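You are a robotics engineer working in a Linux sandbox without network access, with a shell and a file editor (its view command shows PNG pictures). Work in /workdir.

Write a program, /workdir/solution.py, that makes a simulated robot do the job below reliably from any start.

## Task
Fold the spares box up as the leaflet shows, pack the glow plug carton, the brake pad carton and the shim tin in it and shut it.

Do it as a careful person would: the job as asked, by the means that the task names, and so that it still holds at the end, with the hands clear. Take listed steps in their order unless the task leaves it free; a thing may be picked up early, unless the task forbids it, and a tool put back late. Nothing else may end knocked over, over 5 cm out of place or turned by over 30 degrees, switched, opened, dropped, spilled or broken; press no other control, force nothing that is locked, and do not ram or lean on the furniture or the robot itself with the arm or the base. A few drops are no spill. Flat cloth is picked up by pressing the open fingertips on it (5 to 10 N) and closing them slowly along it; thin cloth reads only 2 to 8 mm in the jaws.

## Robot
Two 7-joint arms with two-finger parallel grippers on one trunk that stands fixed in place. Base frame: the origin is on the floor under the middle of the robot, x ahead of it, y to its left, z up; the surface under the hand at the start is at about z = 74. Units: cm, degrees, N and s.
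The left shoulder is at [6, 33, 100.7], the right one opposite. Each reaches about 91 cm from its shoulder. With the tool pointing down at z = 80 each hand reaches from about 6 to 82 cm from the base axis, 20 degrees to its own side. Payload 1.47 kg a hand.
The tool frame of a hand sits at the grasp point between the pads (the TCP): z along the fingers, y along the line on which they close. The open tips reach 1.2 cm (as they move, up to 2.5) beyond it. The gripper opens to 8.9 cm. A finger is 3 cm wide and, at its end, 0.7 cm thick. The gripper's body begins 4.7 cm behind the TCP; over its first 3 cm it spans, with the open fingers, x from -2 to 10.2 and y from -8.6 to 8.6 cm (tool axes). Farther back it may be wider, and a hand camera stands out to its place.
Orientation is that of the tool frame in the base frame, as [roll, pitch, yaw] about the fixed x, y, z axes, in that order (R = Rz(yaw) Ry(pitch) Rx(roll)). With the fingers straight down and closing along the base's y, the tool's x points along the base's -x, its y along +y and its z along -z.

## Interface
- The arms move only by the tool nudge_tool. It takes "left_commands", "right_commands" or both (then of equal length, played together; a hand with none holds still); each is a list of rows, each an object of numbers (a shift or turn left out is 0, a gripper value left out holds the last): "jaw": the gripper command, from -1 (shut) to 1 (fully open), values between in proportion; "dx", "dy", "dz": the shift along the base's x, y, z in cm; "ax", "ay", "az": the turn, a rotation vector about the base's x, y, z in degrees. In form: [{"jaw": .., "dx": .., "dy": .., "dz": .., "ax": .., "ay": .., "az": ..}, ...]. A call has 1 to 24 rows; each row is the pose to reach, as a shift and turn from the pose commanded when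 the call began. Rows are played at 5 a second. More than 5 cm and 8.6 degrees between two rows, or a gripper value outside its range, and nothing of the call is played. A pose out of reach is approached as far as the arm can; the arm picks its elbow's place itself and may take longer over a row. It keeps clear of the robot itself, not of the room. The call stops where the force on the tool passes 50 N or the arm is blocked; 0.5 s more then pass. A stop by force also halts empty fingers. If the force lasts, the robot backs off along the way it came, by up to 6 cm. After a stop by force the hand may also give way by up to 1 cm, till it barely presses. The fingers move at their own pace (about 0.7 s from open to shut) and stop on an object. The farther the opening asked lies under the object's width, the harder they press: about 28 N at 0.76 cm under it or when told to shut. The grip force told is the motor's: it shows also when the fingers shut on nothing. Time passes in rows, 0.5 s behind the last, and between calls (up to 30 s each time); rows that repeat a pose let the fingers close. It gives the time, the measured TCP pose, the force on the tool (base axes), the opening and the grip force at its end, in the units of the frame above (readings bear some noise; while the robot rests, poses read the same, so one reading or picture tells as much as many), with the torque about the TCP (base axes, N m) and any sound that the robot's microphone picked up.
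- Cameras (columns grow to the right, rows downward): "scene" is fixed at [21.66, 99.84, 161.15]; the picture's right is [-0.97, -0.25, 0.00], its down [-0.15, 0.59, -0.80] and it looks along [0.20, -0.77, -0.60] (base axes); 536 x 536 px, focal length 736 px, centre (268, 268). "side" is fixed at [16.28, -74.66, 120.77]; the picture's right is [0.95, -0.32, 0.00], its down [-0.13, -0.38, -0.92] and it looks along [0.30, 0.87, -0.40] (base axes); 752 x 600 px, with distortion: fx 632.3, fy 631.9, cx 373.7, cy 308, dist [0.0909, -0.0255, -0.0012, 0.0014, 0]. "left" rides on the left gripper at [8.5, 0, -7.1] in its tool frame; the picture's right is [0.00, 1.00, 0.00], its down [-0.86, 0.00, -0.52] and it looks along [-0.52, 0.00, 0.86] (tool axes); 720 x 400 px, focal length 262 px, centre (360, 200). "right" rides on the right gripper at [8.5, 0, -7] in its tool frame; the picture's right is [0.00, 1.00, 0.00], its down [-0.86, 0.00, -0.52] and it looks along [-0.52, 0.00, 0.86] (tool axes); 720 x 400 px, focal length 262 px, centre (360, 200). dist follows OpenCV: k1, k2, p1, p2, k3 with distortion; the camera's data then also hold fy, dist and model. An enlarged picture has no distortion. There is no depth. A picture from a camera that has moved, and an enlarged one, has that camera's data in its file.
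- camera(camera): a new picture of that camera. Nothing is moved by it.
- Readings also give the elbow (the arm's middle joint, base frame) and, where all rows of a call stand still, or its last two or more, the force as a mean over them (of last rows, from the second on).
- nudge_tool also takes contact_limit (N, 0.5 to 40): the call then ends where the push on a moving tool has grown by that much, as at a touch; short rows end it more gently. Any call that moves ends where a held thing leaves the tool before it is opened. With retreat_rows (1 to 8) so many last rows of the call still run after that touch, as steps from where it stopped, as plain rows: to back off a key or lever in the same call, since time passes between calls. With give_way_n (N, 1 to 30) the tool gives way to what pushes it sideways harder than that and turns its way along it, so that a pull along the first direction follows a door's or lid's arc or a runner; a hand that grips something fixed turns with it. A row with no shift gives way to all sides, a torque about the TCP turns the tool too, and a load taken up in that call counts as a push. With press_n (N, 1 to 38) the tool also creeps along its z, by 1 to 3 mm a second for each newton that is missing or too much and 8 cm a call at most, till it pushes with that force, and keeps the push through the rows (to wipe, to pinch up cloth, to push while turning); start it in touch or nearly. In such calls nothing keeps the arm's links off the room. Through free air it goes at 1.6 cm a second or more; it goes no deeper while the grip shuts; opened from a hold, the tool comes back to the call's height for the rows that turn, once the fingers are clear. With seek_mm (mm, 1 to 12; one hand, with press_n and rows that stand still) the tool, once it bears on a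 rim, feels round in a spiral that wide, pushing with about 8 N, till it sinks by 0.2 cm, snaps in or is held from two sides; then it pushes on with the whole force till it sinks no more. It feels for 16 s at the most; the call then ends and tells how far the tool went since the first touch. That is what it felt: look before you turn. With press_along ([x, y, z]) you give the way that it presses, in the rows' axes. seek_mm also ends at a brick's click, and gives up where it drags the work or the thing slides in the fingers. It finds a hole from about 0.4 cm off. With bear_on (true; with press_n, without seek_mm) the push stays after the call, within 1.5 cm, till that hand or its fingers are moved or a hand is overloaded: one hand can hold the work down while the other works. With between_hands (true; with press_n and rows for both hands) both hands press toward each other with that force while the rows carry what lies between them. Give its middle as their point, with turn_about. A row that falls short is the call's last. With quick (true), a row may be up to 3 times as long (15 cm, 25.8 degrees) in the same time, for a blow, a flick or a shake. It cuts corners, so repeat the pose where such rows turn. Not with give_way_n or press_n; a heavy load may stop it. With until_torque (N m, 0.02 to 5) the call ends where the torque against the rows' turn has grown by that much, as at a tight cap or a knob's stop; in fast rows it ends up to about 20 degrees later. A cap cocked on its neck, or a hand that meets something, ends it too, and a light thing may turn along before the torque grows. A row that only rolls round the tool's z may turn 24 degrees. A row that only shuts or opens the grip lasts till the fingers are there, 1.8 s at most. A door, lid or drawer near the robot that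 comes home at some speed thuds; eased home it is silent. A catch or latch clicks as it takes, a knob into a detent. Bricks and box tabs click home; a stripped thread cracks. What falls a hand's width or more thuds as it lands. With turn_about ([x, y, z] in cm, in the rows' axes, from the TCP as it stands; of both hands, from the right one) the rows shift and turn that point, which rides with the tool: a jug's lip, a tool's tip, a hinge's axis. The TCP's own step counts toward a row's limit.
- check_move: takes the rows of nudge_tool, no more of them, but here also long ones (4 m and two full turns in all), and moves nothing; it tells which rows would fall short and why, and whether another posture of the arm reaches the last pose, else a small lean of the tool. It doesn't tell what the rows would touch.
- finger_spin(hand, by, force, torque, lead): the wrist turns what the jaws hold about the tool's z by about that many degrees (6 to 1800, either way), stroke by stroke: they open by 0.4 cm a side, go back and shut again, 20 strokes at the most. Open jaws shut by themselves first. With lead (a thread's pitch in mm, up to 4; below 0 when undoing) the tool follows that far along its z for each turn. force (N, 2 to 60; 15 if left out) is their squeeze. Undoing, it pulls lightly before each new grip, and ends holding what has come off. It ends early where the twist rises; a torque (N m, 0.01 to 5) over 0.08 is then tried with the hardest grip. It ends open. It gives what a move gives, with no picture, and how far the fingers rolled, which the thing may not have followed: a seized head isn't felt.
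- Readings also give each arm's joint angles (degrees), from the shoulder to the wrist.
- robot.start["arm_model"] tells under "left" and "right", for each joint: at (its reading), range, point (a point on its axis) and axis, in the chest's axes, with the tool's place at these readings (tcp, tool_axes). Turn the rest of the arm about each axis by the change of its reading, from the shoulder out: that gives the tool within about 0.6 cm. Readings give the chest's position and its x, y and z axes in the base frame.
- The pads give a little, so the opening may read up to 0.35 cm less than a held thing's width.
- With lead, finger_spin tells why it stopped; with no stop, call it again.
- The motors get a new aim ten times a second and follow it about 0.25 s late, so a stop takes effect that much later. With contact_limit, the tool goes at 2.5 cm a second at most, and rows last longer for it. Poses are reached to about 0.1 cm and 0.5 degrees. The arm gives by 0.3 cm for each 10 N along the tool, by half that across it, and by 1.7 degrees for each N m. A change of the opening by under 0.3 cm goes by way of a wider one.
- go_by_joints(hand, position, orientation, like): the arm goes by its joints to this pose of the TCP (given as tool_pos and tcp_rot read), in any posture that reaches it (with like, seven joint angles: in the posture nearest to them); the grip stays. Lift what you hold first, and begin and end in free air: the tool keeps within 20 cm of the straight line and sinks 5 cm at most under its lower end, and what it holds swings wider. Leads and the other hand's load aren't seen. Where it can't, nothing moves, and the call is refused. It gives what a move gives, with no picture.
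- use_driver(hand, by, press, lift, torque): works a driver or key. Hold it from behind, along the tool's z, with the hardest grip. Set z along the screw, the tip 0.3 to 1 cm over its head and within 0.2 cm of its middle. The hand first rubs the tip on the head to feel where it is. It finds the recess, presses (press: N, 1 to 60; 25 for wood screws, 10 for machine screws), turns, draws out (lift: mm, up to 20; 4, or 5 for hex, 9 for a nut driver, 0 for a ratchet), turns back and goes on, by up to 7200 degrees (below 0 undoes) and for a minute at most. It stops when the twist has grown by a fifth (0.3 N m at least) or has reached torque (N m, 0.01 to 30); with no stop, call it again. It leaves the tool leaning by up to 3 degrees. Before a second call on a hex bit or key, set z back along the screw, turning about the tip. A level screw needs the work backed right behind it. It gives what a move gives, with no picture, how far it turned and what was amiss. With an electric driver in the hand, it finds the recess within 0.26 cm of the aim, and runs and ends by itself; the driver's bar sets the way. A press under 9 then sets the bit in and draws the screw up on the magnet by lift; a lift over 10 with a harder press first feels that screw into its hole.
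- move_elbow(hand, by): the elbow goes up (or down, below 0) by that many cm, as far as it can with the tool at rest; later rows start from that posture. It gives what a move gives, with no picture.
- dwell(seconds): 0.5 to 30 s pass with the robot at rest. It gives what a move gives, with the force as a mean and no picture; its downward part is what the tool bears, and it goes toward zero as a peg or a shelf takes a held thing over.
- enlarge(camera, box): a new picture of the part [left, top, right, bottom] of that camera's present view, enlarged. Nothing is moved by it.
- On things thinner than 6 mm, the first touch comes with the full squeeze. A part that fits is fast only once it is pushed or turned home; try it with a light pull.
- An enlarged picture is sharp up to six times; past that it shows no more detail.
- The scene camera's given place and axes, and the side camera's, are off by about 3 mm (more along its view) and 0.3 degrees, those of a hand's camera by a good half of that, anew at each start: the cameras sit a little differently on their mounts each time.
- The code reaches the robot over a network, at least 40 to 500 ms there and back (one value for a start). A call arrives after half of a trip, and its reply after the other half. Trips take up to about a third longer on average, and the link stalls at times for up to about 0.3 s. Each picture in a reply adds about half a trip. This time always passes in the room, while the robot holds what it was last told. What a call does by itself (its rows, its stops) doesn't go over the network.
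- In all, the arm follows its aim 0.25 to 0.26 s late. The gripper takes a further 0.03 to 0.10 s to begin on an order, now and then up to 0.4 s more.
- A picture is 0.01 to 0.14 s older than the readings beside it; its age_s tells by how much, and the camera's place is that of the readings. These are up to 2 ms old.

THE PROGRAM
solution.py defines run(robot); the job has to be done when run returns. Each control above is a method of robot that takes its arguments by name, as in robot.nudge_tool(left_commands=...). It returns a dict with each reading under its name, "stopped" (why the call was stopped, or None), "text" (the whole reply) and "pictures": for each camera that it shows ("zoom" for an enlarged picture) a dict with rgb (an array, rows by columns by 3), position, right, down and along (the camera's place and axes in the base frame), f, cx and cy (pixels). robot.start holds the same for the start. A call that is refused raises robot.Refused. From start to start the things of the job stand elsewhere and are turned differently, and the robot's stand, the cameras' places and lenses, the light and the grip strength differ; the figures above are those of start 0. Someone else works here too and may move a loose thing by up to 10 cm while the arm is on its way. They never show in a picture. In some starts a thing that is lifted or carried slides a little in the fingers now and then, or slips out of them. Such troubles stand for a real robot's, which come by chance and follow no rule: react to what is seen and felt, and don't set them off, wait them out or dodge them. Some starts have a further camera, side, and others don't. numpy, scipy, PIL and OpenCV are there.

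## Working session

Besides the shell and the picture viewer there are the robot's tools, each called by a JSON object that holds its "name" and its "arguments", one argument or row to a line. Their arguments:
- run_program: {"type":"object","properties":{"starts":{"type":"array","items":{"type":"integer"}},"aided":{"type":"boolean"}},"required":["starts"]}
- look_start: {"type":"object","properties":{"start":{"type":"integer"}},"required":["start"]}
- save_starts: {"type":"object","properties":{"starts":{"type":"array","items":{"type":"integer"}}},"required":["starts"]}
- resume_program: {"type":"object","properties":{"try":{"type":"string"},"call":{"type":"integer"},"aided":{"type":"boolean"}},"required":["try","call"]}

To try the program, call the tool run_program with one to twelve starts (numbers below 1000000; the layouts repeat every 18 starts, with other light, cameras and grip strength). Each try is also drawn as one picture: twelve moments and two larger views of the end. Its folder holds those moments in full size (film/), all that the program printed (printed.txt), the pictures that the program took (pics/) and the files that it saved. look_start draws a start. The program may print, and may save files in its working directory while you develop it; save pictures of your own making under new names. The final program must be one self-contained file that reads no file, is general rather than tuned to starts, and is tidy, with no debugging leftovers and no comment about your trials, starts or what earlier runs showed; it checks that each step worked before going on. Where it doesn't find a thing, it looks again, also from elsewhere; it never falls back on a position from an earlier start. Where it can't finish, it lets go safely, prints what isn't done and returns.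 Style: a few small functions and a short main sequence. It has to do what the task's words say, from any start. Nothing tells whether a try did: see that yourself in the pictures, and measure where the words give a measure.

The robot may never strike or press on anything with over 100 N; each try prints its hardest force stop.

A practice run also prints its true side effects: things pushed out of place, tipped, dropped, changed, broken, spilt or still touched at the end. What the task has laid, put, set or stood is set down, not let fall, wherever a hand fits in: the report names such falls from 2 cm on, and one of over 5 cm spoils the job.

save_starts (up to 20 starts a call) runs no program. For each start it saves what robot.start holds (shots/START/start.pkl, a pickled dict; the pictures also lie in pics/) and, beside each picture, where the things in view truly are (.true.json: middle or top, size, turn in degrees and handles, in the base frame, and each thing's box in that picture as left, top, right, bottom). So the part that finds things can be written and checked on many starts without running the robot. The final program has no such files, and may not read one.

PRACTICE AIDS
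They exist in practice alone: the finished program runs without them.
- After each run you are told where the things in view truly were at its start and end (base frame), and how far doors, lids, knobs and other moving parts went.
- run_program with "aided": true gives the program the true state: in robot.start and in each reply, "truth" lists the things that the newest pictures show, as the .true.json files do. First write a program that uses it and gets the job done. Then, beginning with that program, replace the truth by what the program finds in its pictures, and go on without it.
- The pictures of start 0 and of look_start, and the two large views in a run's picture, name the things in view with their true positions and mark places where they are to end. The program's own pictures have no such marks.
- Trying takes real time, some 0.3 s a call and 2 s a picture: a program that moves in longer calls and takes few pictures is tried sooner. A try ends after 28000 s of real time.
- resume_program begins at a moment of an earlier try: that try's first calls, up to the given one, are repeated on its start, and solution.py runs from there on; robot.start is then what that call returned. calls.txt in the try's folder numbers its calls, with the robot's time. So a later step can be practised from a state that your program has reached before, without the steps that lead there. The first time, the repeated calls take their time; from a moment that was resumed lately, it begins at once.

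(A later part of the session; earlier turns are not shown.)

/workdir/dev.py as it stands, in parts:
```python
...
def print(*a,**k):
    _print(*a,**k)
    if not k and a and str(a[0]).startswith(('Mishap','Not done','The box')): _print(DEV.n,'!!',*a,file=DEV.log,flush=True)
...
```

{"name": "run_program", "arguments": {
  "starts": [1080,1081,1082,1083,1084,1085,1086,1087,1088,1089,1090,1091],
  "aided": false
}}

```text
start 1080: the program ran to its end; ended at 641 s after 279 calls; force stops 0; side effects: none; picture: runs/074_start1080/film.png
truly, at the start (base frame, cm): spares box middle [42.0, -3.0, 74.1], turned -86.0 degrees; glow plug carton middle [30.9, 18.3, 74.9], turned -6.0 degrees; spares box inside top [42.2, -3.0, 74.3], turned -86.0 degrees; brake pad carton middle [39.6, 17.0, 74.9], turned -138.0 degrees; shim tin middle [38.9, -19.8, 74.9], turned -121.0 degrees; spares box right side middle [42.7, -12.8, 74.1], turned to 0.0 degrees (shut 90.0, open 0.0); spares box right back ear middle [52.0, -12.1, 74.1], turned to 0.0 degrees (shut 90.0, open 0.0); spares box right front ear middle [33.2, -13.4, 74.1], turned to -0.0 degrees (shut 90.0, open 0.0); spares box left side middle [41.4, 6.8, 74.1], turned to 0.0 degrees (shut 90.0, open 0.0); spares box left back ear middle [50.6, 7.4, 74.1], turned to 0.0 degrees (shut 90.0, open 0.0); spares box back wall middle [51.3, -2.4, 74.1], turned to -0.0 degrees (shut 90.0, open 0.0); spares box front wall middle [32.7, -3.7, 74.1], turned to -0.0 degrees (shut 90.0, open 0.0); spares box left front ear middle [31.9, 6.1, 74.1], turned to -0.0 degrees (shut 90.0, open 0.0); spares box wall top middle [30.3, -3.8, 74.1], turned to -0.0 degrees (shut 90.0, open 0.0); spares box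 right lid wing middle [61.0, -10.5, 74.1], turned to 0.0 degrees (shut 90.0, open 0.0); spares box inner wall middle [27.8, -4.0, 74.1], turned to 0.0 degrees (shut 90.0, open 0.0)
truly, at the end (base frame, cm): spares box middle [45.9, -0.5, 74.1], turned -90.0 degrees; glow plug carton middle [44.3, -4.6, 75.2], turned 0.0 degrees; spares box inside top [46.0, -0.5, 74.3], turned -90.0 degrees; brake pad carton middle [44.5, 3.4, 75.2], turned 179.0 degrees; shim tin middle [49.1, 0.0, 75.2], turned -106.0 degrees; sealed bearing middle [56.5, -42.0, 74.4], turned -90.0 degrees; sealed bearing middle [56.5, -48.0, 74.4], turned -90.0 degrees; sealed bearing middle [62.5, -42.0, 74.4], turned -90.0 degrees; sealed bearing middle [62.5, -48.0, 74.4], turned -90.0 degrees; spares box right side middle [45.9, -8.2, 76.3], turned to 89.2 degrees (shut 90.0, open 0.0); spares box right lid wing middle [46.1, -7.8, 76.8], turned to 87.3 degrees (shut 90.0, open 0.0); spares box right front ear middle [39.0, -5.5, 76.3], turned to 89.5 degrees (shut 90.0, open 0.0); spares box left side middle [45.8, 7.2, 76.3], turned to 89.2 degrees (shut 90.0, open 0.0); spares box left lid wing middle [46.1, 6.8, 76.8], turned to 87.3 degrees (shut 90.0, open 0.0); input shaft middle [71.0, -40.5, 78.3], turned -90.0 degrees; spares box left front ear middle [39.0, 4.5, 76.3], turned to 89.5 degrees (shut 90.0, open 0.0)
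truly, parts that move: spares box right side turns from 90 (shut) to 0 (open) degrees: 0 at the start, 0 to 143.8 on the way, 89.2 at the end; spares box right back ear turns from 90 (shut) to 0 (open) degrees: 0 at the start, -22 to 163 on the way, 89.5 at the end; spares box right front ear turns from 90 (shut) to 0 (open) degrees: -0 at the start, -22 to 163.1 on the way, 89.5 at the end; spares box left side turns from 90 (shut) to 0 (open) degrees: 0 at the start, 0 to 145.9 on the way, 89.2 at the end; spares box left back ear turns from 90 (shut) to 0 (open) degrees: 0 at the start, -27.8 to 164.4 on the way, 91.2 at the end; spares box back wall turns from 90 (shut) to 0 (open) degrees: -0 at the start, -0.9 to 90.6 on the way, 89.6 at the end; spares box front wall turns from 90 (shut) to 0 (open) degrees: -0 at the start, -0.3 to 90.7 on the way, 89.4 at the end; spares box left front ear turns from 90 (shut) to 0 (open) degrees: -0 at the start, -27.9 to 163.2 on the way, 89.5 at the end
The box is packed and shut.

start 1081: the program ran to its end; ended at 675 s after 327 calls; force stops 0; side effects: none; picture: runs/074_start1081/film.png
truly, at the start (base frame, cm): spares box middle [35.6, 21.8, 74.1], turned -121.0 degrees; glow plug carton middle [38.7, -4.2, 74.9], turned -165.0 degrees; spares box inside top [35.7, 21.7, 74.3], turned -121.0 degrees; brake pad carton middle [53.1, 30.3, 74.9], turned -140.0 degrees; shim tin middle [38.2, -12.8, 74.9], turned 45.0 degrees; spares box right lid wing middle [46.7, 4.7, 74.1], turned to 0.0 degrees (shut 90.0, open 0.0); spares box right back ear middle [38.3, 8.7, 74.1], turned to 0.0 degrees (shut 90.0, open 0.0); spares box lid flap middle [58.1, 8.0, 74.1], turned to 0.0 degrees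 (shut 90.0, open 0.0); spares box lid middle [51.0, 12.4, 74.1], turned to 0.0 degrees (shut 90.0, open 0.0); sealed bearing middle [51.5, -32.0, 74.4], turned -90.0 degrees; spares box back wall middle [43.5, 17.0, 74.1], turned to -0.0 degrees (shut 90.0, open 0.0); sealed bearing middle [57.5, -32.0, 74.4], turned -90.0 degrees; spares box right side middle [30.4, 13.5, 74.1], turned to 0.0 degrees (shut 90.0, open 0.0); input shaft middle [66.0, -30.5, 78.3], turned -90.0 degrees; spares box left lid wing middle [55.9, 19.8, 74.1], turned to 0.0 degrees (shut 90.0, open 0.0); sealed bearing middle [51.5, -38.0, 74.4], turned -90.0 degrees
truly, at the end (base frame, cm): spares box middle [45.9, 2.4, 74.1], turned -91.0 degrees; glow plug carton middle [43.9, -1.6, 75.2], turned 179.0 degrees; spares box inside top [46.1, 2.4, 74.3], turned -91.0 degrees; brake pad carton middle [44.1, 6.6, 75.2], turned 179.0 degrees; shim tin middle [49.0, 2.5, 75.2], turned 38.0 degrees; sealed bearing middle [51.5, -38.0, 74.4], turned -90.0 degrees; sealed bearing middle [51.5, -32.0, 74.4], turned -90.0 degrees; sealed bearing middle [57.5, -38.0, 74.4], turned -90.0 degrees; sealed bearing middle [57.5, -32.0, 74.4], turned -90.0 degrees; geared output shaft middle [66.0, -37.5, 77.3], turned -90.0 degrees; spares box left side middle [46.0, 10.1, 76.3], turned to 89.2 degrees (shut 90.0, open 0.0); input shaft middle [66.0, -30.5, 78.3], turned -90.0 degrees; spares box left lid wing middle [46.4, 9.7, 76.8], turned to 87.3 degrees (shut 90.0, open 0.0); spares box left front ear middle [39.2, 7.5, 76.3], turned to 89.5 degrees (shut 90.0, open 0.0); spares box wall top middle [39.1, 2.6, 78.5], turned to 89.6 degrees (shut 90.0, open 0.0); spares box right side middle [45.8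, -5.2, 76.3], turned to 89.2 degrees (shut 90.0, open 0.0)
truly, parts that move: spares box right lid wing turns from 90 (shut) to 0 (open) degrees: 0 at the start, 0 to 93.1 on the way, 87.3 at the end; spares box right back ear turns from 90 (shut) to 0 (open) degrees: 0 at the start, -22 to 161 on the way, 89.4 at the end; spares box lid flap turns from 90 (shut) to 0 (open) degrees: 0 at the start, 0 to 104.9 on the way, 87.4 at the end; spares box lid turns from 90 (shut) to 0 (open) degrees: 0 at the start, -0.2 to 92 on the way, 92 at the end; spares box back wall turns from 90 (shut) to 0 (open) degrees: -0 at the start, -0.8 to 90.6 on the way, 88.2 at the end; spares box right side turns from 90 (shut) to 0 (open) degrees: 0 at the start, 0 to 143.8 on the way, 89.2 at the end; spares box left lid wing turns from 90 (shut) to 0 (open) degrees: 0 at the start, -0.5 to 94.4 on the way, 87.3 at the end; spares box left front ear turns from 90 (shut) to 0 (open) degrees: -0 at the start, -34.3 to 161.7 on the way, 89.5 at the end
Mishap: a place is out of reach
The box is packed and shut.

start 1082: the program ran to its end; ended at 569 s after 287 calls; force stops 0; side effects: none; picture: runs/074_start1082/film.png
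truly, at the start (base frame, cm): spares box middle [43.9, -8.0, 74.1], turned -110.0 degrees; glow plug carton middle [38.7, 12.2, 74.9], turned -17.0 degrees; spares box inside top [44.1, -8.0, 74.3], turned -110.0 degrees; brake pad carton middle [49.2, 12.3, 74.9], turned 144.0 degrees; shim tin middle [43.5, -26.2, 74.9], turned 8.0 degrees; spares box right side middle [40.6, -17.2, 74.1], turned to 0.0 degrees (shut 90.0, open 0.0); spares box left front ear middle [38.2, 4.5, 74.1], turned to -0.0 degrees (shut 90.0, open 0.0); spares box right back ear middle [49.4, -20.3, 74.1], turned to 0.0 degrees (shut 90.0, open 0.0); spares box left side middle [47.2, 1.3, 74.1], turned to 0.0 degrees (shut 90.0, open 0.0); spares box right front ear middle [31.7, -14.0, 74.1], turned to -0.0 degrees (shut 90.0, open 0.0); spares box back wall middle [52.7, -11.1, 74.1], turned to -0.0 degrees (shut 90.0, open 0.0); spares box front wall middle [35.1, -4.9, 74.1], turned to -0.0 degrees (shut 90.0, open 0.0); spares box right lid wing middle [58.3, -22.4, 74.1], turned to 0.0 degrees (shut 90.0, open 0.0); spares box wall top middle [32.8, -4.0, 74.1], turned to -0.0 degrees (shut 90.0, open 0.0); spares box left back ear middle [55.9, -1.8, 74.1], turned to 0.0 degrees (shut 90.0, open 0.0); spares box lid middle [61.0, -14.0, 74.1], turned to 0.0 degrees (shut 90.0, open 0.0)
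truly, at the end (base frame, cm): spares box middle [45.9, -0.3, 74.1], turned -92.0 degrees; glow plug carton middle [44.0, -4.1, 75.2], turned -2.0 degrees; spares box inside top [46.1, -0.3, 74.3], turned -92.0 degrees; brake pad carton middle [44.3, 4.0, 75.2], turned 178.0 degrees; shim tin middle [49.0, -0.2, 75.2], turned 20.0 degrees; sealed bearing middle [56.5, -47.0, 74.4], turned -90.0 degrees; sealed bearing middle [56.5, -53.0, 74.4], turned -90.0 degrees; sealed bearing middle [62.5, -47.0, 74.4], turned -90.0 degrees; sealed bearing middle [62.5, -53.0, 74.4], turned -90.0 degrees; spares box right side middle [45.6, -8.0, 76.3], turned to 89.1 degrees (shut 90.0, open 0.0); spares box right lid wing middle [45.9, -7.6, 76.8], turned to 87.3 degrees (shut 90.0, open 0.0); spares box left side middle [46.1, 7.4, 76.3], turned to 89.1 degrees (shut 90.0, open 0.0); spares box left lid wing middle [46.4, 6.9, 76.8], turned to 87.3 degrees (shut 90.0, open 0.0); spares box right front ear middle [38.9, -5.1, 76.3], turned to 89.5 degrees (shut 90.0, open 0.0); spares box left front ear middle [39.2, 4.9, 76.3], turned to 89.5 degrees (shut 90.0, open 0.0); input shaft middle [71.0, -45.5, 78.3], turned -90.0 degrees
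truly, parts that move: spares box right side turns from 90 (shut) to 0 (open) degrees: 0 at the start, 0 to 146.3 on the way, 89.1 at the end; spares box left front ear turns from 90 (shut) to 0 (open) degrees: -0 at the start, -27.9 to 161.1 on the way, 89.5 at the end; spares box right back ear turns from 90 (shut) to 0 (open) degrees: 0 at the start, -27.9 to 164.3 on the way, 89.5 at the end; spares box left side turns from 90 (shut) to 0 (open) degrees: 0 at the start, 0 to 146.5 on the way, 89.1 at the end; spares box right front ear turns from 90 (shut) to 0 (open) degrees: -0 at the start, -27.9 to 162.1 on the way, 89.5 at the end; spares box back wall turns from 90 (shut) to 0 (open) degrees: -0 at the start, -0.9 to 90.6 on the way, 89.4 at the end; spares box front wall turns from 90 (shut) to 0 (open) degrees: -0 at the start, -0.3 to 90.7 on the way, 89.3 at the end; spares box right lid wing turns from 90 (shut) to 0 (open) degrees: 0 at the start, 0 to 97.6 on the way, 87.3 at the end
The box is packed and shut.

start 1083: the program ran to its end; ended at 577 s after 283 calls; force stops 0; side effects: none; picture: runs/074_start1083/film.png
truly, at the start (base frame, cm): spares box middle [45.0, -7.3, 74.1], turned -82.0 degrees; glow plug carton middle [36.4, 11.9, 74.9], turned 73.0 degrees; spares box inside top [45.2, -7.2, 74.3], turned -82.0 degrees; brake pad carton middle [54.0, 11.3, 74.9], turned -55.0 degrees; shim tin middle [41.3, -29.1, 74.9], turned 78.0 degrees; spares box left side middle [43.7, 2.5, 74.1], turned to 0.0 degrees (shut 90.0, open 0.0); spares box left back ear middle [52.9, 3.7, 74.1], turned to 0.0 degrees (shut 90.0, open 0.0); spares box left front ear middle [34.2, 1.2, 74.1], turned to -0.0 degrees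 (shut 90.0, open 0.0); spares box left lid wing middle [62.0, 3.9, 74.1], turned to 0.0 degrees (shut 90.0, open 0.0); spares box back wall middle [54.2, -6.0, 74.1], turned to -0.0 degrees (shut 90.0, open 0.0); spares box front wall middle [35.7, -8.5, 74.1], turned to -0.0 degrees (shut 90.0, open 0.0); spares box wall top middle [33.3, -8.8, 74.1], turned to -0.0 degrees (shut 90.0, open 0.0); spares box lid middle [63.0, -4.8, 74.1], turned to 0.0 degrees (shut 90.0, open 0.0); spares box right front ear middle [36.8, -18.2, 74.1], turned to -0.0 degrees (shut 90.0, open 0.0); spares box inner wall middle [30.8, -9.2, 74.1], turned to 0.0 degrees (shut 90.0, open 0.0); spares box right side middle [46.3, -17.0, 74.1], turned to 0.0 degrees (shut 90.0, open 0.0)
truly, at the end (base frame, cm): spares box middle [46.0, 0.2, 74.1], turned -89.0 degrees; glow plug carton middle [44.3, -3.4, 75.2], turned 0.0 degrees; spares box inside top [46.2, 0.2, 74.3], turned -89.0 degrees; brake pad carton middle [44.0, 3.2, 75.2], turned -92.0 degrees; shim tin middle [49.4, 0.2, 75.2], turned 91.0 degrees; sealed bearing middle [56.5, -52.0, 74.4], turned -90.0 degrees; sealed bearing middle [56.5, -58.0, 74.4], turned -90.0 degrees; sealed bearing middle [62.5, -52.0, 74.4], turned -90.0 degrees; spares box left side middle [46.0, 7.9, 76.3], turned to 89.1 degrees (shut 90.0, open 0.0); spares box left lid wing middle [46.2, 7.5, 76.8], turned to 87.3 degrees (shut 90.0, open 0.0); spares box right side middle [46.1, -7.5, 76.3], turned to 89.1 degrees (shut 90.0, open 0.0); spares box right lid wing middle [46.3, -7.0, 76.8], turned to 87.3 degrees (shut 90.0, open 0.0); sealed bearing middle [62.5, -58.0, 74.4], turned -90.0 degrees; spares box left front ear middle [39.1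, 5.1, 76.3], turned to 89.5 degrees (shut 90.0, open 0.0); spares box right front ear middle [39.2, -4.8, 76.3], turned to 89.5 degrees (shut 90.0, open 0.0)
truly, parts that move: spares box left side turns from 90 (shut) to 0 (open) degrees: 0 at the start, 0 to 144 on the way, 89.1 at the end; spares box left back ear turns from 90 (shut) to 0 (open) degrees: 0 at the start, -22.5 to 161.8 on the way, 89.5 at the end; spares box left front ear turns from 90 (shut) to 0 (open) degrees: -0 at the start, -22.6 to 164 on the way, 89.5 at the end; spares box left lid wing turns from 90 (shut) to 0 (open) degrees: 0 at the start, 0 to 94.5 on the way, 87.3 at the end; spares box back wall turns from 90 (shut) to 0 (open) degrees: -0 at the start, -0.8 to 90.6 on the way, 89.9 at the end; spares box front wall turns from 90 (shut) to 0 (open) degrees: -0 at the start, -0.2 to 90.7 on the way, 89.4 at the end; spares box wall top turns from 90 (shut) to 0 (open) degrees: -0 at the start, -0 to 88.1 on the way, 88.1 at the end; spares box lid turns from 90 (shut) to 0 (open) degrees: 0 at the start, -0.2 to 90.3 on the way, 90.3 at the end
The box is packed and shut.

start 1084: the program ran to its end; ended at 600 s after 277 calls; force stops 0; side effects: none; picture: runs/074_start1084/film.png
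truly, at the start (base frame, cm): spares box middle [49.6, 3.0, 74.1], turned -72.0 degrees; glow plug carton middle [32.8, 17.9, 74.9], turned 17.0 degrees; spares box inside top [49.7, 3.1, 74.3], turned -72.0 degrees; brake pad carton middle [44.6, 21.1, 74.9], turned 66.0 degrees; shim tin middle [38.3, -28.7, 74.9], turned -175.0 degrees; spares box right front ear middle [43.5, -9.2, 74.1], turned to -0.0 degrees (shut 90.0, open 0.0); spares box left back ear middle [55.4, 15.2, 74.1], turned to 0.0 degrees (shut 90.0, open 0.0); spares box right side middle [52.5, -6.3, 74.1], turned to 0.0 degrees (shut 90.0, open 0.0); spares box left side middle [46.6, 12.4, 74.1], turned to 0.0 degrees (shut 90.0, open 0.0); spares box front wall middle [40.7, 0.2, 74.1], turned to -0.0 degrees (shut 90.0, open 0.0); spares box wall top middle [38.3, -0.5, 74.1], turned to -0.0 degrees (shut 90.0, open 0.0); spares box inner wall middle [36.0, -1.3, 74.1], turned to 0.0 degrees (shut 90.0, open 0.0); spares box left lid wing middle [64.4, 17.0, 74.1], turned to 0.0 degrees (shut 90.0, open 0.0); spares box back wall middle [58.4, 5.9, 74.1], turned to -0.0 degrees (shut 90.0, open 0.0); spares box left front ear middle [37.5, 9.5, 74.1], turned to -0.0 degrees (shut 90.0, open 0.0); spares box right back ear middle [61.4, -3.5, 74.1], turned to 0.0 degrees (shut 90.0, open 0.0)
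truly, at the end (base frame, cm): spares box middle [45.9, 3.3, 74.1], turned -86.0 degrees; glow plug carton middle [44.4, -0.7, 75.2], turned 4.0 degrees; spares box inside top [46.1, 3.3, 74.3], turned -86.0 degrees; brake pad carton middle [44.4, 7.3, 75.2], turned 3.0 degrees; shim tin middle [49.3, 3.6, 75.2], turned -156.0 degrees; sealed bearing middle [56.5, -42.0, 74.4], turned -90.0 degrees; sealed bearing middle [56.5, -48.0, 74.4], turned -90.0 degrees; sealed bearing middle [62.5, -42.0, 74.4], turned -90.0 degrees; sealed bearing middle [62.5, -48.0, 74.4], turned -90.0 degrees; spares box left side middle [45.4, 11.0, 76.3], turned to 89.1 degrees (shut 90.0, open 0.0); spares box left lid wing middle [45.6, 10.6, 76.8], turned to 87.3 degrees (shut 90.0, open 0.0); spares box left front ear middle [38.7, 7.8, 76.3], turned to 89.5 degrees (shut 90.0, open 0.0); input shaft middle [71.0, -40.5, 78.3], turned -90.0 degrees; spares box left back ear middle [52.4, 9.0, 76.3], turned to 89.5 degrees (shut 90.0, open 0.0); spares box wall top middle [39.1, 2.8, 78.5], turned to 89.3 degrees (shut 90.0, open 0.0); geared output shaft middle [71.0, -47.5, 77.3], turned -90.0 degrees
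truly, parts that move: spares box right front ear turns from 90 (shut) to 0 (open) degrees: -0 at the start, -27.7 to 163.8 on the way, 89.5 at the end; spares box left back ear turns from 90 (shut) to 0 (open) degrees: 0 at the start, -24.5 to 163.3 on the way, 89.5 at the end; spares box right side turns from 90 (shut) to 0 (open) degrees: 0 at the start, 0 to 145.9 on the way, 89.1 at the end; spares box left side turns from 90 (shut) to 0 (open) degrees: 0 at the start, 0 to 144.7 on the way, 89.1 at the end; spares box front wall turns from 90 (shut) to 0 (open) degrees: -0 at the start, -0.3 to 90.7 on the way, 89.3 at the end; spares box wall top turns from 90 (shut) to 0 (open) degrees: -0 at the start, -0 to 89.3 on the way, 89.3 at the end; spares box inner wall turns from 90 (shut) to 0 (open) degrees: 0 at the start, 0 to 110.2 on the way, 90.8 at the end; spares box left lid wing turns from 90 (shut) to 0 (open) degrees: 0 at the start, 0 to 87.3 on the way, 87.3 at the end
The box is packed and shut.

start 1085: the program ran to its end; ended at 585 s after 288 calls; force stops 0; side effects: none; picture: runs/074_start1085/film.png
truly, at the start (base frame, cm): spares box middle [36.6, -3.4, 74.1], turned -88.0 degrees; glow plug carton middle [25.4, 14.5, 74.9], turned -111.0 degrees; spares box inside top [36.8, -3.4, 74.3], turned -88.0 degrees; brake pad carton middle [39.3, 14.4, 74.9], turned 124.0 degrees; shim tin middle [32.3, -27.6, 74.9], turned -106.0 degrees; spares box left back ear middle [45.5, 6.7, 74.1], turned to 0.0 degrees (shut 90.0, open 0.0); spares box left side middle [36.3, 6.4, 74.1], turned to 0.0 degrees (shut 90.0, open 0.0); spares box left lid wing middle [54.7, 6.0, 74.1], turned to 0.0 degrees (shut 90.0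, open 0.0); spares box right back ear middle [46.2, -12.9, 74.1], turned to 0.0 degrees (shut 90.0, open 0.0); spares box right side middle [37.0, -13.3, 74.1], turned to 0.0 degrees (shut 90.0, open 0.0); spares box back wall middle [45.9, -3.1, 74.1], turned to -0.0 degrees (shut 90.0, open 0.0); spares box left front ear middle [26.7, 6.0, 74.1], turned to -0.0 degrees (shut 90.0, open 0.0); spares box right lid wing middle [55.3, -11.6, 74.1], turned to 0.0 degrees (shut 90.0, open 0.0); spares box lid middle [54.7, -2.8, 74.1], turned to 0.0 degrees (shut 90.0, open 0.0); spares box right front ear middle [27.4, -13.6, 74.1], turned to -0.0 degrees (shut 90.0, open 0.0); spares box front wall middle [27.3, -3.8, 74.1], turned to -0.0 degrees (shut 90.0, open 0.0)
truly, at the end (base frame, cm): spares box middle [46.1, 0.1, 74.1], turned -88.0 degrees; glow plug carton middle [44.5, -4.2, 75.2], turned -177.0 degrees; spares box inside top [46.2, 0.1, 74.3], turned -88.0 degrees; brake pad carton middle [44.3, 3.9, 75.2], turned -177.0 degrees; shim tin middle [49.3, 0.5, 75.2], turned -88.0 degrees; sealed bearing middle [51.5, -47.0, 74.4], turned -90.0 degrees; sealed bearing middle [51.5, -53.0, 74.4], turned -90.0 degrees; sealed bearing middle [57.5, -47.0, 74.4], turned -90.0 degrees; sealed bearing middle [57.5, -53.0, 74.4], turned -90.0 degrees; input shaft middle [66.0, -45.5, 78.3], turned -90.0 degrees; geared output shaft middle [66.0, -52.5, 77.3], turned -90.0 degrees; spares box left side middle [45.7, 7.8, 76.3], turned to 89.1 degrees (shut 90.0, open 0.0); spares box left lid wing middle [46.0, 7.4, 76.8], turned to 87.3 degrees (shut 90.0, open 0.0); spares box right side middle [46.4, -7.6, 76.3], turned to 89.1 degrees (shut 90.0, open 0.0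); spares box right lid wing middle [46.6, -7.1, 76.8], turned to 87.3 degrees (shut 90.0, open 0.0); spares box right front ear middle [39.4, -5.2, 76.3], turned to 89.5 degrees (shut 90.0, open 0.0)
truly, parts that move: spares box left back ear turns from 90 (shut) to 0 (open) degrees: 0 at the start, -27.9 to 161.7 on the way, 89.5 at the end; spares box left side turns from 90 (shut) to 0 (open) degrees: 0 at the start, 0 to 146.3 on the way, 89.1 at the end; spares box left lid wing turns from 90 (shut) to 0 (open) degrees: 0 at the start, -0.2 to 87.3 on the way, 87.3 at the end; spares box right back ear turns from 90 (shut) to 0 (open) degrees: 0 at the start, -25.9 to 161.6 on the way, 89.5 at the end; spares box right side turns from 90 (shut) to 0 (open) degrees: 0 at the start, 0 to 145.3 on the way, 89.1 at the end; spares box back wall turns from 90 (shut) to 0 (open) degrees: -0 at the start, -1.7 to 90.6 on the way, 89.8 at the end; spares box left front ear turns from 90 (shut) to 0 (open) degrees: -0 at the start, -27.9 to 163.9 on the way, 89.5 at the end; spares box right lid wing turns from 90 (shut) to 0 (open) degrees: 0 at the start, 0 to 87.3 on the way, 87.3 at the end
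The box is packed and shut.

start 1086: the program ran to its end; ended at 573 s after 282 calls; force stops 0; side effects: none; picture: runs/074_start1086/film.png
truly, at the start (base frame, cm): spares box middle [40.1, 2.2, 74.1], turned -113.0 degrees; glow plug carton middle [46.2, 20.2, 74.9], turned 123.0 degrees; spares box inside top [40.2, 2.1, 74.3], turned -113.0 degrees; brake pad carton middle [39.7, 20.4, 74.9], turned -98.0 degrees; shim tin middle [36.1, -19.5, 74.9], turned 100.0 degrees; spares box right back ear middle [44.7, -10.5, 74.1], turned to 0.0 degrees (shut 90.0, open 0.0); spares box back wall middle [48.6, -1.6, 74.1], turned to -0.0 degrees (shut 90.0, open 0.0); spares box right lid wing middle [53.5, -13.3, 74.1], turned to 0.0 degrees (shut 90.0, open 0.0); spares box right side middle [36.2, -6.8, 74.1], turned to 0.0 degrees (shut 90.0, open 0.0); spares box lid middle [56.7, -5.1, 74.1], turned to 0.0 degrees (shut 90.0, open 0.0); spares box left front ear middle [35.2, 14.9, 74.1], turned to -0.0 degrees (shut 90.0, open 0.0); spares box left back ear middle [52.5, 7.5, 74.1], turned to 0.0 degrees (shut 90.0, open 0.0); spares box right front ear middle [27.4, -3.0, 74.1], turned to -0.0 degrees (shut 90.0, open 0.0); spares box lid flap middle [64.4, -8.4, 74.1], turned to 0.0 degrees (shut 90.0, open 0.0); spares box left side middle [44.0, 11.2, 74.1], turned to 0.0 degrees (shut 90.0, open 0.0); spares box left lid wing middle [60.5, 2.9, 74.1], turned to 0.0 degrees (shut 90.0, open 0.0)
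truly, at the end (base frame, cm): spares box middle [45.9, 2.2, 74.1], turned -90.0 degrees; glow plug carton middle [43.0, -1.4, 75.2], turned 89.0 degrees; spares box inside top [46.0, 2.2, 74.3], turned -90.0 degrees; brake pad carton middle [44.0, 6.0, 75.2], turned 179.0 degrees; shim tin middle [49.0, 2.4, 75.2], turned 115.0 degrees; sealed bearing middle [51.5, -42.0, 74.4], turned -90.0 degrees; sealed bearing middle [51.5, -48.0, 74.4], turned -90.0 degrees; sealed bearing middle [57.5, -42.0, 74.4], turned -90.0 degrees; sealed bearing middle [57.5, -48.0, 74.4], turned -90.0 degrees; input shaft middle [66.0, -40.5, 78.3], turned -90.0 degrees; geared output shaft middle [66.0, -47.5, 77.3], turned -90.0 degrees; spares box left side middle [45.9, 9.8, 76.3], turned to 89.1 degrees (shut 90.0, open 0.0); spares box left lid wing middle [46.2, 9.4, 76.8], turned to 87.3 degrees (shut 90.0, open 0.0); spares box left front ear middle [39.0, 7.1, 76.3], turned to 89.5 degrees (shut 90.0, open 0.0); spares box right side middle [45.8, -5.5, 76.3], turned to 89.1 degrees (shut 90.0, open 0.0); spares box right lid wing middle [46.1, -5.1, 76.8], turned to 87.3 degrees (shut 90.0, open 0.0)
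truly, parts that move: spares box right back ear turns from 90 (shut) to 0 (open) degrees: 0 at the start, -25 to 162.8 on the way, 89.9 at the end; spares box back wall turns from 90 (shut) to 0 (open) degrees: -0 at the start, -0.9 to 90.6 on the way, 89.3 at the end; spares box right lid wing turns from 90 (shut) to 0 (open) degrees: 0 at the start, 0 to 98.3 on the way, 87.3 at the end; spares box right side turns from 90 (shut) to 0 (open) degrees: 0 at the start, 0 to 144.9 on the way, 89.1 at the end; spares box lid turns from 90 (shut) to 0 (open) degrees: 0 at the start, -0.2 to 90.9 on the way, 90.9 at the end; spares box left front ear turns from 90 (shut) to 0 (open) degrees: -0 at the start, -27.9 to 162.7 on the way, 89.5 at the end; spares box left back ear turns from 90 (shut) to 0 (open) degrees: 0 at the start, -27.9 to 163.3 on the way, 89.5 at the end; spares box right front ear turns from 90 (shut) to 0 (open) degrees: -0 at the start, -25.1 to 163.6 on the way, 89.5 at the end
The box is packed and shut.

start 1087: the program ran to its end; ended at 593 s after 278 calls; force stops 0; side effects: none; picture: runs/074_start1087/film.png
truly, at the start (base frame, cm): spares box middle [42.6, -8.4, 74.1], turned -106.0 degrees; glow plug carton middle [41.4, 12.8, 74.9], turned -34.0 degrees; spares box inside top [42.8, -8.4, 74.3], turned -106.0 degrees; brake pad carton middle [24.2, 13.1, 74.9], turned 51.0 degrees; shim tin middle [43.2, -28.2, 74.9], turned -26.0 degrees; spares box left side middle [45.3, 1.1, 74.1], turned to 0.0 degrees (shut 90.0, open 0.0); spares box left front ear middle [36.1, 3.7, 74.1], turned to -0.0 degrees (shut 90.0, open 0.0); spares box left back ear middle [54.2, -1.5, 74.1], turned to 0.0 degrees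 (shut 90.0, open 0.0); spares box right side middle [39.9, -17.8, 74.1], turned to 0.0 degrees (shut 90.0, open 0.0); spares box right back ear middle [48.8, -20.3, 74.1], turned to 0.0 degrees (shut 90.0, open 0.0); spares box front wall middle [33.6, -5.8, 74.1], turned to -0.0 degrees (shut 90.0, open 0.0); spares box wall top middle [31.2, -5.1, 74.1], turned to -0.0 degrees (shut 90.0, open 0.0); spares box right front ear middle [30.8, -15.2, 74.1], turned to -0.0 degrees (shut 90.0, open 0.0); spares box back wall middle [51.6, -10.9, 74.1], turned to -0.0 degrees (shut 90.0, open 0.0); spares box inner wall middle [28.9, -4.5, 74.1], turned to 0.0 degrees (shut 90.0, open 0.0); spares box left lid wing middle [62.7, -4.9, 74.1], turned to 0.0 degrees (shut 90.0, open 0.0)
truly, at the end (base frame, cm): spares box middle [45.7, -0.3, 74.1], turned -95.0 degrees; glow plug carton middle [43.9, -4.2, 75.2], turned -5.0 degrees; spares box inside top [45.9, -0.4, 74.3], turned -95.0 degrees; brake pad carton middle [44.7, 3.9, 75.2], turned -5.0 degrees; shim tin middle [48.9, -0.2, 75.2], turned -15.0 degrees; sealed bearing middle [51.5, -47.0, 74.4], turned -90.0 degrees; sealed bearing middle [51.5, -53.0, 74.4], turned -90.0 degrees; sealed bearing middle [57.5, -47.0, 74.4], turned -90.0 degrees; sealed bearing middle [57.5, -53.0, 74.4], turned -90.0 degrees; input shaft middle [66.0, -45.5, 78.3], turned -90.0 degrees; geared output shaft middle [66.0, -52.5, 77.3], turned -90.0 degrees; spares box right side middle [45.1, -8.0, 76.3], turned to 89.1 degrees (shut 90.0, open 0.0); spares box right lid wing middle [45.4, -7.6, 76.8], turned to 87.3 degrees (shut 90.0, open 0.0); spares box left side middle [46.3, 7.3, 76.3], turned to 89.1 degrees (shut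 90.0, open 0.0); spares box left lid wing middle [46.5, 6.9, 76.8], turned to 87.3 degrees (shut 90.0, open 0.0); spares box left front ear middle [39.3, 5.2, 76.3], turned to 89.5 degrees (shut 90.0, open 0.0)
truly, parts that move: spares box left side turns from 90 (shut) to 0 (open) degrees: 0 at the start, 0 to 142.7 on the way, 89.1 at the end; spares box left front ear turns from 90 (shut) to 0 (open) degrees: -0 at the start, -19.1 to 161.4 on the way, 89.5 at the end; spares box left back ear turns from 90 (shut) to 0 (open) degrees: 0 at the start, -19.1 to 163.8 on the way, 90.5 at the end; spares box right side turns from 90 (shut) to 0 (open) degrees: 0 at the start, 0 to 144.6 on the way, 89.1 at the end; spares box right back ear turns from 90 (shut) to 0 (open) degrees: 0 at the start, -24.1 to 162.4 on the way, 89.5 at the end; spares box front wall turns from 90 (shut) to 0 (open) degrees: -0 at the start, -0.3 to 90.7 on the way, 89.4 at the end; spares box wall top turns from 90 (shut) to 0 (open) degrees: -0 at the start, -0 to 90.6 on the way, 88.4 at the end; spares box right front ear turns from 90 (shut) to 0 (open) degrees: -0 at the start, -24.1 to 162 on the way, 89.5 at the end
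The box is packed and shut.

start 1088: the program ran to its end; ended at 675 s after 281 calls; force stops 0; side effects: none; picture: runs/074_start1088/film.png
truly, at the start (base frame, cm): spares box middle [43.7, -0.2, 74.1], turned -122.0 degrees; glow plug carton middle [36.6, 19.8, 74.9], turned -143.0 degrees; spares box inside top [43.8, -0.3, 74.3], turned -122.0 degrees; brake pad carton middle [53.0, 16.1, 74.9], turned 157.0 degrees; shim tin middle [32.6, -19.6, 74.9], turned 176.0 degrees; spares box left front ear middle [40.7, 13.1, 74.1], turned to -0.0 degrees (shut 90.0, open 0.0); spares box left side middle [48.9, 8.1, 74.1], turned to 0.0 degrees (shut 90.0, open 0.0); spares box wall top middle [33.6, 6.0, 74.1], turned to -0.0 degrees (shut 90.0, open 0.0); spares box front wall middle [35.8, 4.7, 74.1], turned to -0.0 degrees (shut 90.0, open 0.0); spares box inner wall middle [31.6, 7.3, 74.1], turned to 0.0 degrees (shut 90.0, open 0.0); spares box right back ear middle [46.4, -13.4, 74.1], turned to 0.0 degrees (shut 90.0, open 0.0); spares box right side middle [38.5, -8.6, 74.1], turned to 0.0 degrees (shut 90.0, open 0.0); spares box right lid wing middle [54.7, -17.4, 74.1], turned to 0.0 degrees (shut 90.0, open 0.0); spares box left back ear middle [56.7, 3.2, 74.1], turned to 0.0 degrees (shut 90.0, open 0.0); spares box back wall middle [51.6, -5.1, 74.1], turned to -0.0 degrees (shut 90.0, open 0.0); spares box lid middle [59.1, -9.8, 74.1], turned to 0.0 degrees (shut 90.0, open 0.0)
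truly, at the end (base frame, cm): spares box middle [46.0, 0.0, 74.1], turned -92.0 degrees; glow plug carton middle [44.3, -3.8, 75.2], turned 178.0 degrees; spares box inside top [46.1, 0.0, 74.3], turned -92.0 degrees; brake pad carton middle [44.6, 4.1, 75.2], turned 178.0 degrees; shim tin middle [49.2, 0.0, 75.2], turned -170.0 degrees; sealed bearing middle [51.5, -42.0, 74.4], turned -90.0 degrees; sealed bearing middle [51.5, -48.0, 74.4], turned -90.0 degrees; sealed bearing middle [57.5, -42.0, 74.4], turned -90.0 degrees; sealed bearing middle [57.5, -48.0, 74.4], turned -90.0 degrees; input shaft middle [66.0, -40.5, 78.3], turned -90.0 degrees; geared output shaft middle [66.0, -47.5, 77.3], turned -90.0 degrees; spares box right side middle [45.7, -7.7, 76.3], turned to 89.2 degrees (shut 90.0, open 0.0); spares box left side middle [46.2, 7.7, 76.3], turned to 89.2 degrees (shut 90.0, open 0.0); spares box right lid wing middle [46.0, -7.3, 76.8], turned to 87.3 degrees (shut 90.0, open 0.0); spares box left lid wing middle [46.5, 7.3, 76.8], turned to 87.3 degrees (shut 90.0, open 0.0); spares box left front ear middle [39.3, 5.2, 76.3], turned to 89.5 degrees (shut 90.0, open 0.0)
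truly, parts that move: spares box left front ear turns from 90 (shut) to 0 (open) degrees: -0 at the start, -23.2 to 162.8 on the way, 89.5 at the end; spares box left side turns from 90 (shut) to 0 (open) degrees: 0 at the start, 0 to 144.3 on the way, 89.2 at the end; spares box wall top turns from 90 (shut) to 0 (open) degrees: -0 at the start, -0 to 89.5 on the way, 89.5 at the end; spares box front wall turns from 90 (shut) to 0 (open) degrees: -0 at the start, -0.2 to 90.7 on the way, 89.3 at the end; spares box inner wall turns from 90 (shut) to 0 (open) degrees: 0 at the start, 0 to 109.8 on the way, 90.6 at the end; spares box right back ear turns from 90 (shut) to 0 (open) degrees: 0 at the start, -24.2 to 161.5 on the way, 89.5 at the end; spares box right side turns from 90 (shut) to 0 (open) degrees: 0 at the start, 0 to 144.6 on the way, 89.2 at the end; spares box right lid wing turns from 90 (shut) to 0 (open) degrees: 0 at the start, -0.4 to 87.3 on the way, 87.3 at the end
The box is packed and shut.

start 1089: the program ran to its end; ended at 601 s after 278 calls; force stops 0; side effects: none; picture: runs/074_start1089/film.png
truly, at the start (base frame, cm): spares box middle [44.1, -1.6, 74.1], turned -107.0 degrees; glow plug carton middle [36.7, 16.4, 74.9], turned 78.0 degrees; spares box inside top [44.2, -1.6, 74.3], turned -107.0 degrees; brake pad carton middle [25.0, 17.3, 74.9], turned -140.0 degrees; shim tin middle [45.2, -19.7, 74.9], turned 20.0 degrees; spares box left front ear middle [37.7, 10.5, 74.1], turned to -0.0 degrees (shut 90.0, open 0.0); spares box left side middle [46.8, 7.8, 74.1], turned to 0.0 degrees (shut 90.0, open 0.0); spares box right side middle [41.3, -11.0, 74.1], turned to 0.0 degrees (shut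 90.0, open 0.0); spares box right back ear middle [50.1, -13.6, 74.1], turned to 0.0 degrees (shut 90.0, open 0.0); spares box right front ear middle [32.1, -8.2, 74.1], turned to -0.0 degrees (shut 90.0, open 0.0); spares box front wall middle [35.1, 1.1, 74.1], turned to -0.0 degrees (shut 90.0, open 0.0); spares box left back ear middle [55.7, 5.2, 74.1], turned to 0.0 degrees (shut 90.0, open 0.0); spares box wall top middle [32.7, 1.8, 74.1], turned to -0.0 degrees (shut 90.0, open 0.0); spares box back wall middle [53.0, -4.2, 74.1], turned to -0.0 degrees (shut 90.0, open 0.0); spares box inner wall middle [30.4, 2.5, 74.1], turned to 0.0 degrees (shut 90.0, open 0.0); spares box right lid wing middle [59.2, -15.3, 74.1], turned to 0.0 degrees (shut 90.0, open 0.0)
truly, at the end (base frame, cm): spares box middle [45.8, -0.2, 74.1], turned -93.0 degrees; glow plug carton middle [43.7, -4.0, 75.2], turned -4.0 degrees; spares box inside top [46.0, -0.2, 74.3], turned -93.0 degrees; brake pad carton middle [44.4, 4.0, 75.2], turned 177.0 degrees; shim tin middle [49.1, -0.1, 75.2], turned 32.0 degrees; sealed bearing middle [51.5, -42.0, 74.4], turned -90.0 degrees; sealed bearing middle [51.5, -48.0, 74.4], turned -90.0 degrees; sealed bearing middle [57.5, -42.0, 74.4], turned -90.0 degrees; sealed bearing middle [57.5, -48.0, 74.4], turned -90.0 degrees; input shaft middle [66.0, -40.5, 78.3], turned -90.0 degrees; geared output shaft middle [66.0, -47.5, 77.3], turned -90.0 degrees; spares box right side middle [45.3, -7.8, 76.3], turned to 89.1 degrees (shut 90.0, open 0.0); spares box right lid wing middle [45.6, -7.4, 76.8], turned to 87.3 degrees (shut 90.0, open 0.0); spares box left side middle [46.3, 7.5, 76.3], turned to 89.1 degrees (shut 90.0, open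 0.0); spares box left lid wing middle [46.5, 7.1, 76.8], turned to 87.3 degrees (shut 90.0, open 0.0); spares box left front ear middle [39.3, 5.2, 76.3], turned to 89.5 degrees (shut 90.0, open 0.0)
truly, parts that move: spares box left front ear turns from 90 (shut) to 0 (open) degrees: -0 at the start, -21.5 to 165 on the way, 89.5 at the end; spares box left side turns from 90 (shut) to 0 (open) degrees: 0 at the start, 0 to 143.6 on the way, 89.1 at the end; spares box right side turns from 90 (shut) to 0 (open) degrees: 0 at the start, 0 to 145.4 on the way, 89.1 at the end; spares box right back ear turns from 90 (shut) to 0 (open) degrees: 0 at the start, -26.4 to 163.1 on the way, 89.5 at the end; spares box right front ear turns from 90 (shut) to 0 (open) degrees: -0 at the start, -26.4 to 162.1 on the way, 89.5 at the end; spares box front wall turns from 90 (shut) to 0 (open) degrees: -0 at the start, -0.2 to 90.7 on the way, 89.4 at the end; spares box left back ear turns from 90 (shut) to 0 (open) degrees: 0 at the start, -21.5 to 163.4 on the way, 89.6 at the end; spares box wall top turns from 90 (shut) to 0 (open) degrees: -0 at the start, -0 to 89.3 on the way, 89.3 at the end
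The box is packed and shut.

start 1090: the program ran to its end; ended at 668 s after 291 calls; force stops 0; side effects: none; picture: runs/074_start1090/film.png
truly, at the start (base frame, cm): spares box middle [56.0, -3.8, 74.1], turned -55.0 degrees; glow plug carton middle [38.5, 7.5, 74.9], turned 39.0 degrees; spares box inside top [56.2, -3.7, 74.3], turned -55.0 degrees; brake pad carton middle [57.1, 17.7, 74.9], turned 5.0 degrees; shim tin middle [63.3, -23.8, 74.9], turned -104.0 degrees; spares box inner wall middle [44.4, -12.1, 74.1], turned to 0.0 degrees (shut 90.0, open 0.0); spares box wall top middle [46.4, -10.7, 74.1], turned to -0.0 degrees (shut 90.0, open 0.0); spares box right front ear middle [53.9, -17.4, 74.1], turned to -0.0 degrees (shut 90.0, open 0.0); spares box front wall middle [48.4, -9.3, 74.1], turned to -0.0 degrees (shut 90.0, open 0.0); spares box left side middle [50.3, 4.2, 74.1], turned to 0.0 degrees (shut 90.0, open 0.0); spares box left back ear middle [57.9, 9.5, 74.1], turned to 0.0 degrees (shut 90.0, open 0.0); spares box right side middle [61.7, -11.8, 74.1], turned to 0.0 degrees (shut 90.0, open 0.0); spares box left front ear middle [42.6, -1.4, 74.1], turned to -0.0 degrees (shut 90.0, open 0.0); spares box left lid wing middle [65.9, 14.0, 74.1], turned to 0.0 degrees (shut 90.0, open 0.0); spares box back wall middle [63.6, 1.6, 74.1], turned to -0.0 degrees (shut 90.0, open 0.0); spares box right back ear middle [69.3, -6.4, 74.1], turned to 0.0 degrees (shut 90.0, open 0.0)
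truly, at the end (base frame, cm): spares box middle [46.0, 0.2, 74.1], turned -86.0 degrees; glow plug carton middle [44.7, -4.0, 75.2], turned 3.0 degrees; spares box inside top [46.1, 0.2, 74.3], turned -86.0 degrees; brake pad carton middle [44.3, 3.9, 75.2], turned 4.0 degrees; shim tin middle [49.3, 0.7, 75.2], turned -85.0 degrees; spares box left side middle [45.5, 7.8, 76.3], turned to 89.1 degrees (shut 90.0, open 0.0); spares box left lid wing middle [45.8, 7.4, 76.8], turned to 87.3 degrees (shut 90.0, open 0.0); spares box right side middle [46.5, -7.5, 76.3], turned to 89.1 degrees (shut 90.0, open 0.0); spares box right lid wing middle [46.8, -7.1, 76.8], turned to 87.3 degrees (shut 90.0, open 0.0); spares box right front ear middle [39.5, -5.3, 76.3], turned to 89.5 degrees (shut 90.0, open 0.0); spares box left front ear middle [38.8, 4.7, 76.3], turned to 89.5 degrees (shut 90.0, open 0.0)
truly, parts that move: spares box inner wall turns from 90 (shut) to 0 (open) degrees: 0 at the start, 0 to 109.3 on the way, 91.2 at the end; spares box wall top turns from 90 (shut) to 0 (open) degrees: -0 at the start, -0 to 89.5 on the way, 89.2 at the end; spares box right front ear turns from 90 (shut) to 0 (open) degrees: -0 at the start, -27.9 to 164.1 on the way, 89.5 at the end; spares box front wall turns from 90 (shut) to 0 (open) degrees: -0 at the start, -0.2 to 90.7 on the way, 89.4 at the end; spares box left side turns from 90 (shut) to 0 (open) degrees: 0 at the start, 0 to 144.2 on the way, 89.1 at the end; spares box left back ear turns from 90 (shut) to 0 (open) degrees: 0 at the start, -22.9 to 163.2 on the way, 89.5 at the end; spares box right side turns from 90 (shut) to 0 (open) degrees: 0 at the start, 0 to 146.5 on the way, 89.1 at the end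; spares box left front ear turns from 90 (shut) to 0 (open) degrees: -0 at the start, -22.9 to 163.6 on the way, 89.5 at the end
The box is packed and shut.

start 1091: the program ran to its end; ended at 670 s after 288 calls; force stops 0; side effects: none; picture: runs/074_start1091/film.png
truly, at the start (base frame, cm): spares box middle [35.7, 14.0, 74.1], turned -96.0 degrees; glow plug carton middle [31.9, 30.1, 74.9], turned 97.0 degrees; spares box inside top [35.8, 14.0, 74.3], turned -96.0 degrees; brake pad carton middle [56.6, 28.6, 74.9], turned 116.0 degrees; shim tin middle [41.3, -12.0, 74.9], turned -27.0 degrees; spares box right back ear middle [43.9, 3.3, 74.1], turned to 0.0 degrees (shut 90.0, open 0.0); spares box right lid wing middle [53.0, 3.3, 74.1], turned to 0.0 degrees (shut 90.0, open 0.0); spares box right side middle [34.6, 4.2, 74.1], turned to 0.0 degrees (shut 90.0, open 0.0); spares box back wall middle [45.0, 13.0, 74.1], turned to -0.0 degrees (shut 90.0, open 0.0); spares box lid middle [53.7, 12.1, 74.1], turned to -0.0 degrees (shut 90.0, open 0.0); spares box lid flap middle [62.0, 11.2, 74.1], turned to 0.0 degrees (shut 90.0, open 0.0); spares box right front ear middle [25.2, 5.2, 74.1], turned to -0.0 degrees (shut 90.0, open 0.0); spares box left side middle [36.7, 23.7, 74.1], turned to 0.0 degrees (shut 90.0, open 0.0); spares box left back ear middle [45.9, 22.7, 74.1], turned to 0.0 degrees (shut 90.0, open 0.0); spares box left front ear middle [27.2, 24.7, 74.1], turned to -0.0 degrees (shut 90.0, open 0.0); sealed bearing middle [56.5, -32.0, 74.4], turned -90.0 degrees
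truly, at the end (base frame, cm): spares box middle [45.9, 2.6, 74.1], turned -89.0 degrees; glow plug carton middle [43.8, -1.6, 75.2], turned 0.0 degrees; spares box inside top [46.1, 2.6, 74.3], turned -89.0 degrees; brake pad carton middle [44.4, 6.6, 75.2], turned -179.0 degrees; shim tin middle [48.8, 2.9, 75.2], turned -12.0 degrees; sealed bearing middle [56.5, -38.0, 74.4], turned -90.0 degrees; sealed bearing middle [56.5, -32.0, 74.4], turned -90.0 degrees; sealed bearing middle [62.5, -38.0, 74.4], turned -90.0 degrees; sealed bearing middle [62.5, -32.0, 74.4], turned -90.0 degrees; spares box left side middle [45.8, 10.3, 76.3], turned to 89.1 degrees (shut 90.0, open 0.0); spares box left lid wing middle [46.2, 9.9, 76.8], turned to 87.3 degrees (shut 90.0, open 0.0); spares box left front ear middle [39.0, 7.5, 76.3], turned to 89.5 degrees (shut 90.0, open 0.0); geared output shaft middle [71.0, -37.5, 77.3], turned -90.0 degrees; spares box right side middle [46.0, -5.1, 76.3], turned to 89.1 degrees (shut 90.0, open 0.0); spares box wall top middle [39.1, 2.5, 78.5], turned to 89.4 degrees (shut 90.0, open 0.0); input shaft middle [71.0, -30.5, 78.3], turned -90.0 degrees
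truly, parts that move: spares box right back ear turns from 90 (shut) to 0 (open) degrees: 0 at the start, -24.1 to 164.7 on the way, 92.5 at the end; spares box right lid wing turns from 90 (shut) to 0 (open) degrees: 0 at the start, 0 to 103.8 on the way, 87.3 at the end; spares box right side turns from 90 (shut) to 0 (open) degrees: 0 at the start, 0 to 144.6 on the way, 89.1 at the end; spares box back wall turns from 90 (shut) to 0 (open) degrees: -0 at the start, -0.9 to 90.6 on the way, 87.9 at the end; spares box lid turns from 90 (shut) to 0 (open) degrees: -0 at the start, -0.2 to 92.3 on the way, 92.3 at the end; spares box lid flap turns from 90 (shut) to 0 (open) degrees: 0 at the start, 0 to 102.3 on the way, 86.8 at the end; spares box right front ear turns from 90 (shut) to 0 (open) degrees: -0 at the start, -24.1 to 163.9 on the way, 89.5 at the end; spares box left side turns from 90 (shut) to 0 (open) degrees: 0 at the start, 0 to 147.6 on the way, 89.1 at the end
The box is packed and shut.
```

```bash
cd /workdir; ls runs/074_start1080 runs/074_start1080/film; ls runs/074_start1080/pics | tail -5; cat montage.py | head -30; python3 -c "
from PIL import Image
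print(Image.open('runs/074_start1080/film.png').size)"
```

```text
runs/074_start1080:
calls.txt
film
film.png
pics
printed.txt
solution.py

runs/074_start1080/film:
00_0s.png
01_29s.png
02_59s.png
03_93s.png
04_121s.png
05_166s.png
06_220s.png
07_275s.png
08_341s.png
09_429s.png
10_535s.png
11_641s.png
312_right.png
319_left.json
319_left.png
320_right.json
320_right.png
import sys
from PIL import Image
def montage(files,out,cols,scale=1,rot=0):
    ims=[Image.open(f).convert('RGB').rotate(rot) for f in files]
    W=int(max(i.width for i in ims)*scale);H=int(max(i.height for i in ims)*scale)
    M=Image.new('RGB',(W*cols,H*((len(ims)+cols-1)//cols)))
    for k,i in enumerate(ims): M.paste(i.resize((int(i.width*scale),int(i.height*scale)),Image.LANCZOS),((k%cols)*W,(k//cols)*H))
    M.save(out)
if __name__=='__main__':
    montage(sys.argv[5:],sys.argv[1],int(sys.argv[2]),float(sys.argv[3]),int(sys.argv[4]))
(1280, 1000)
```

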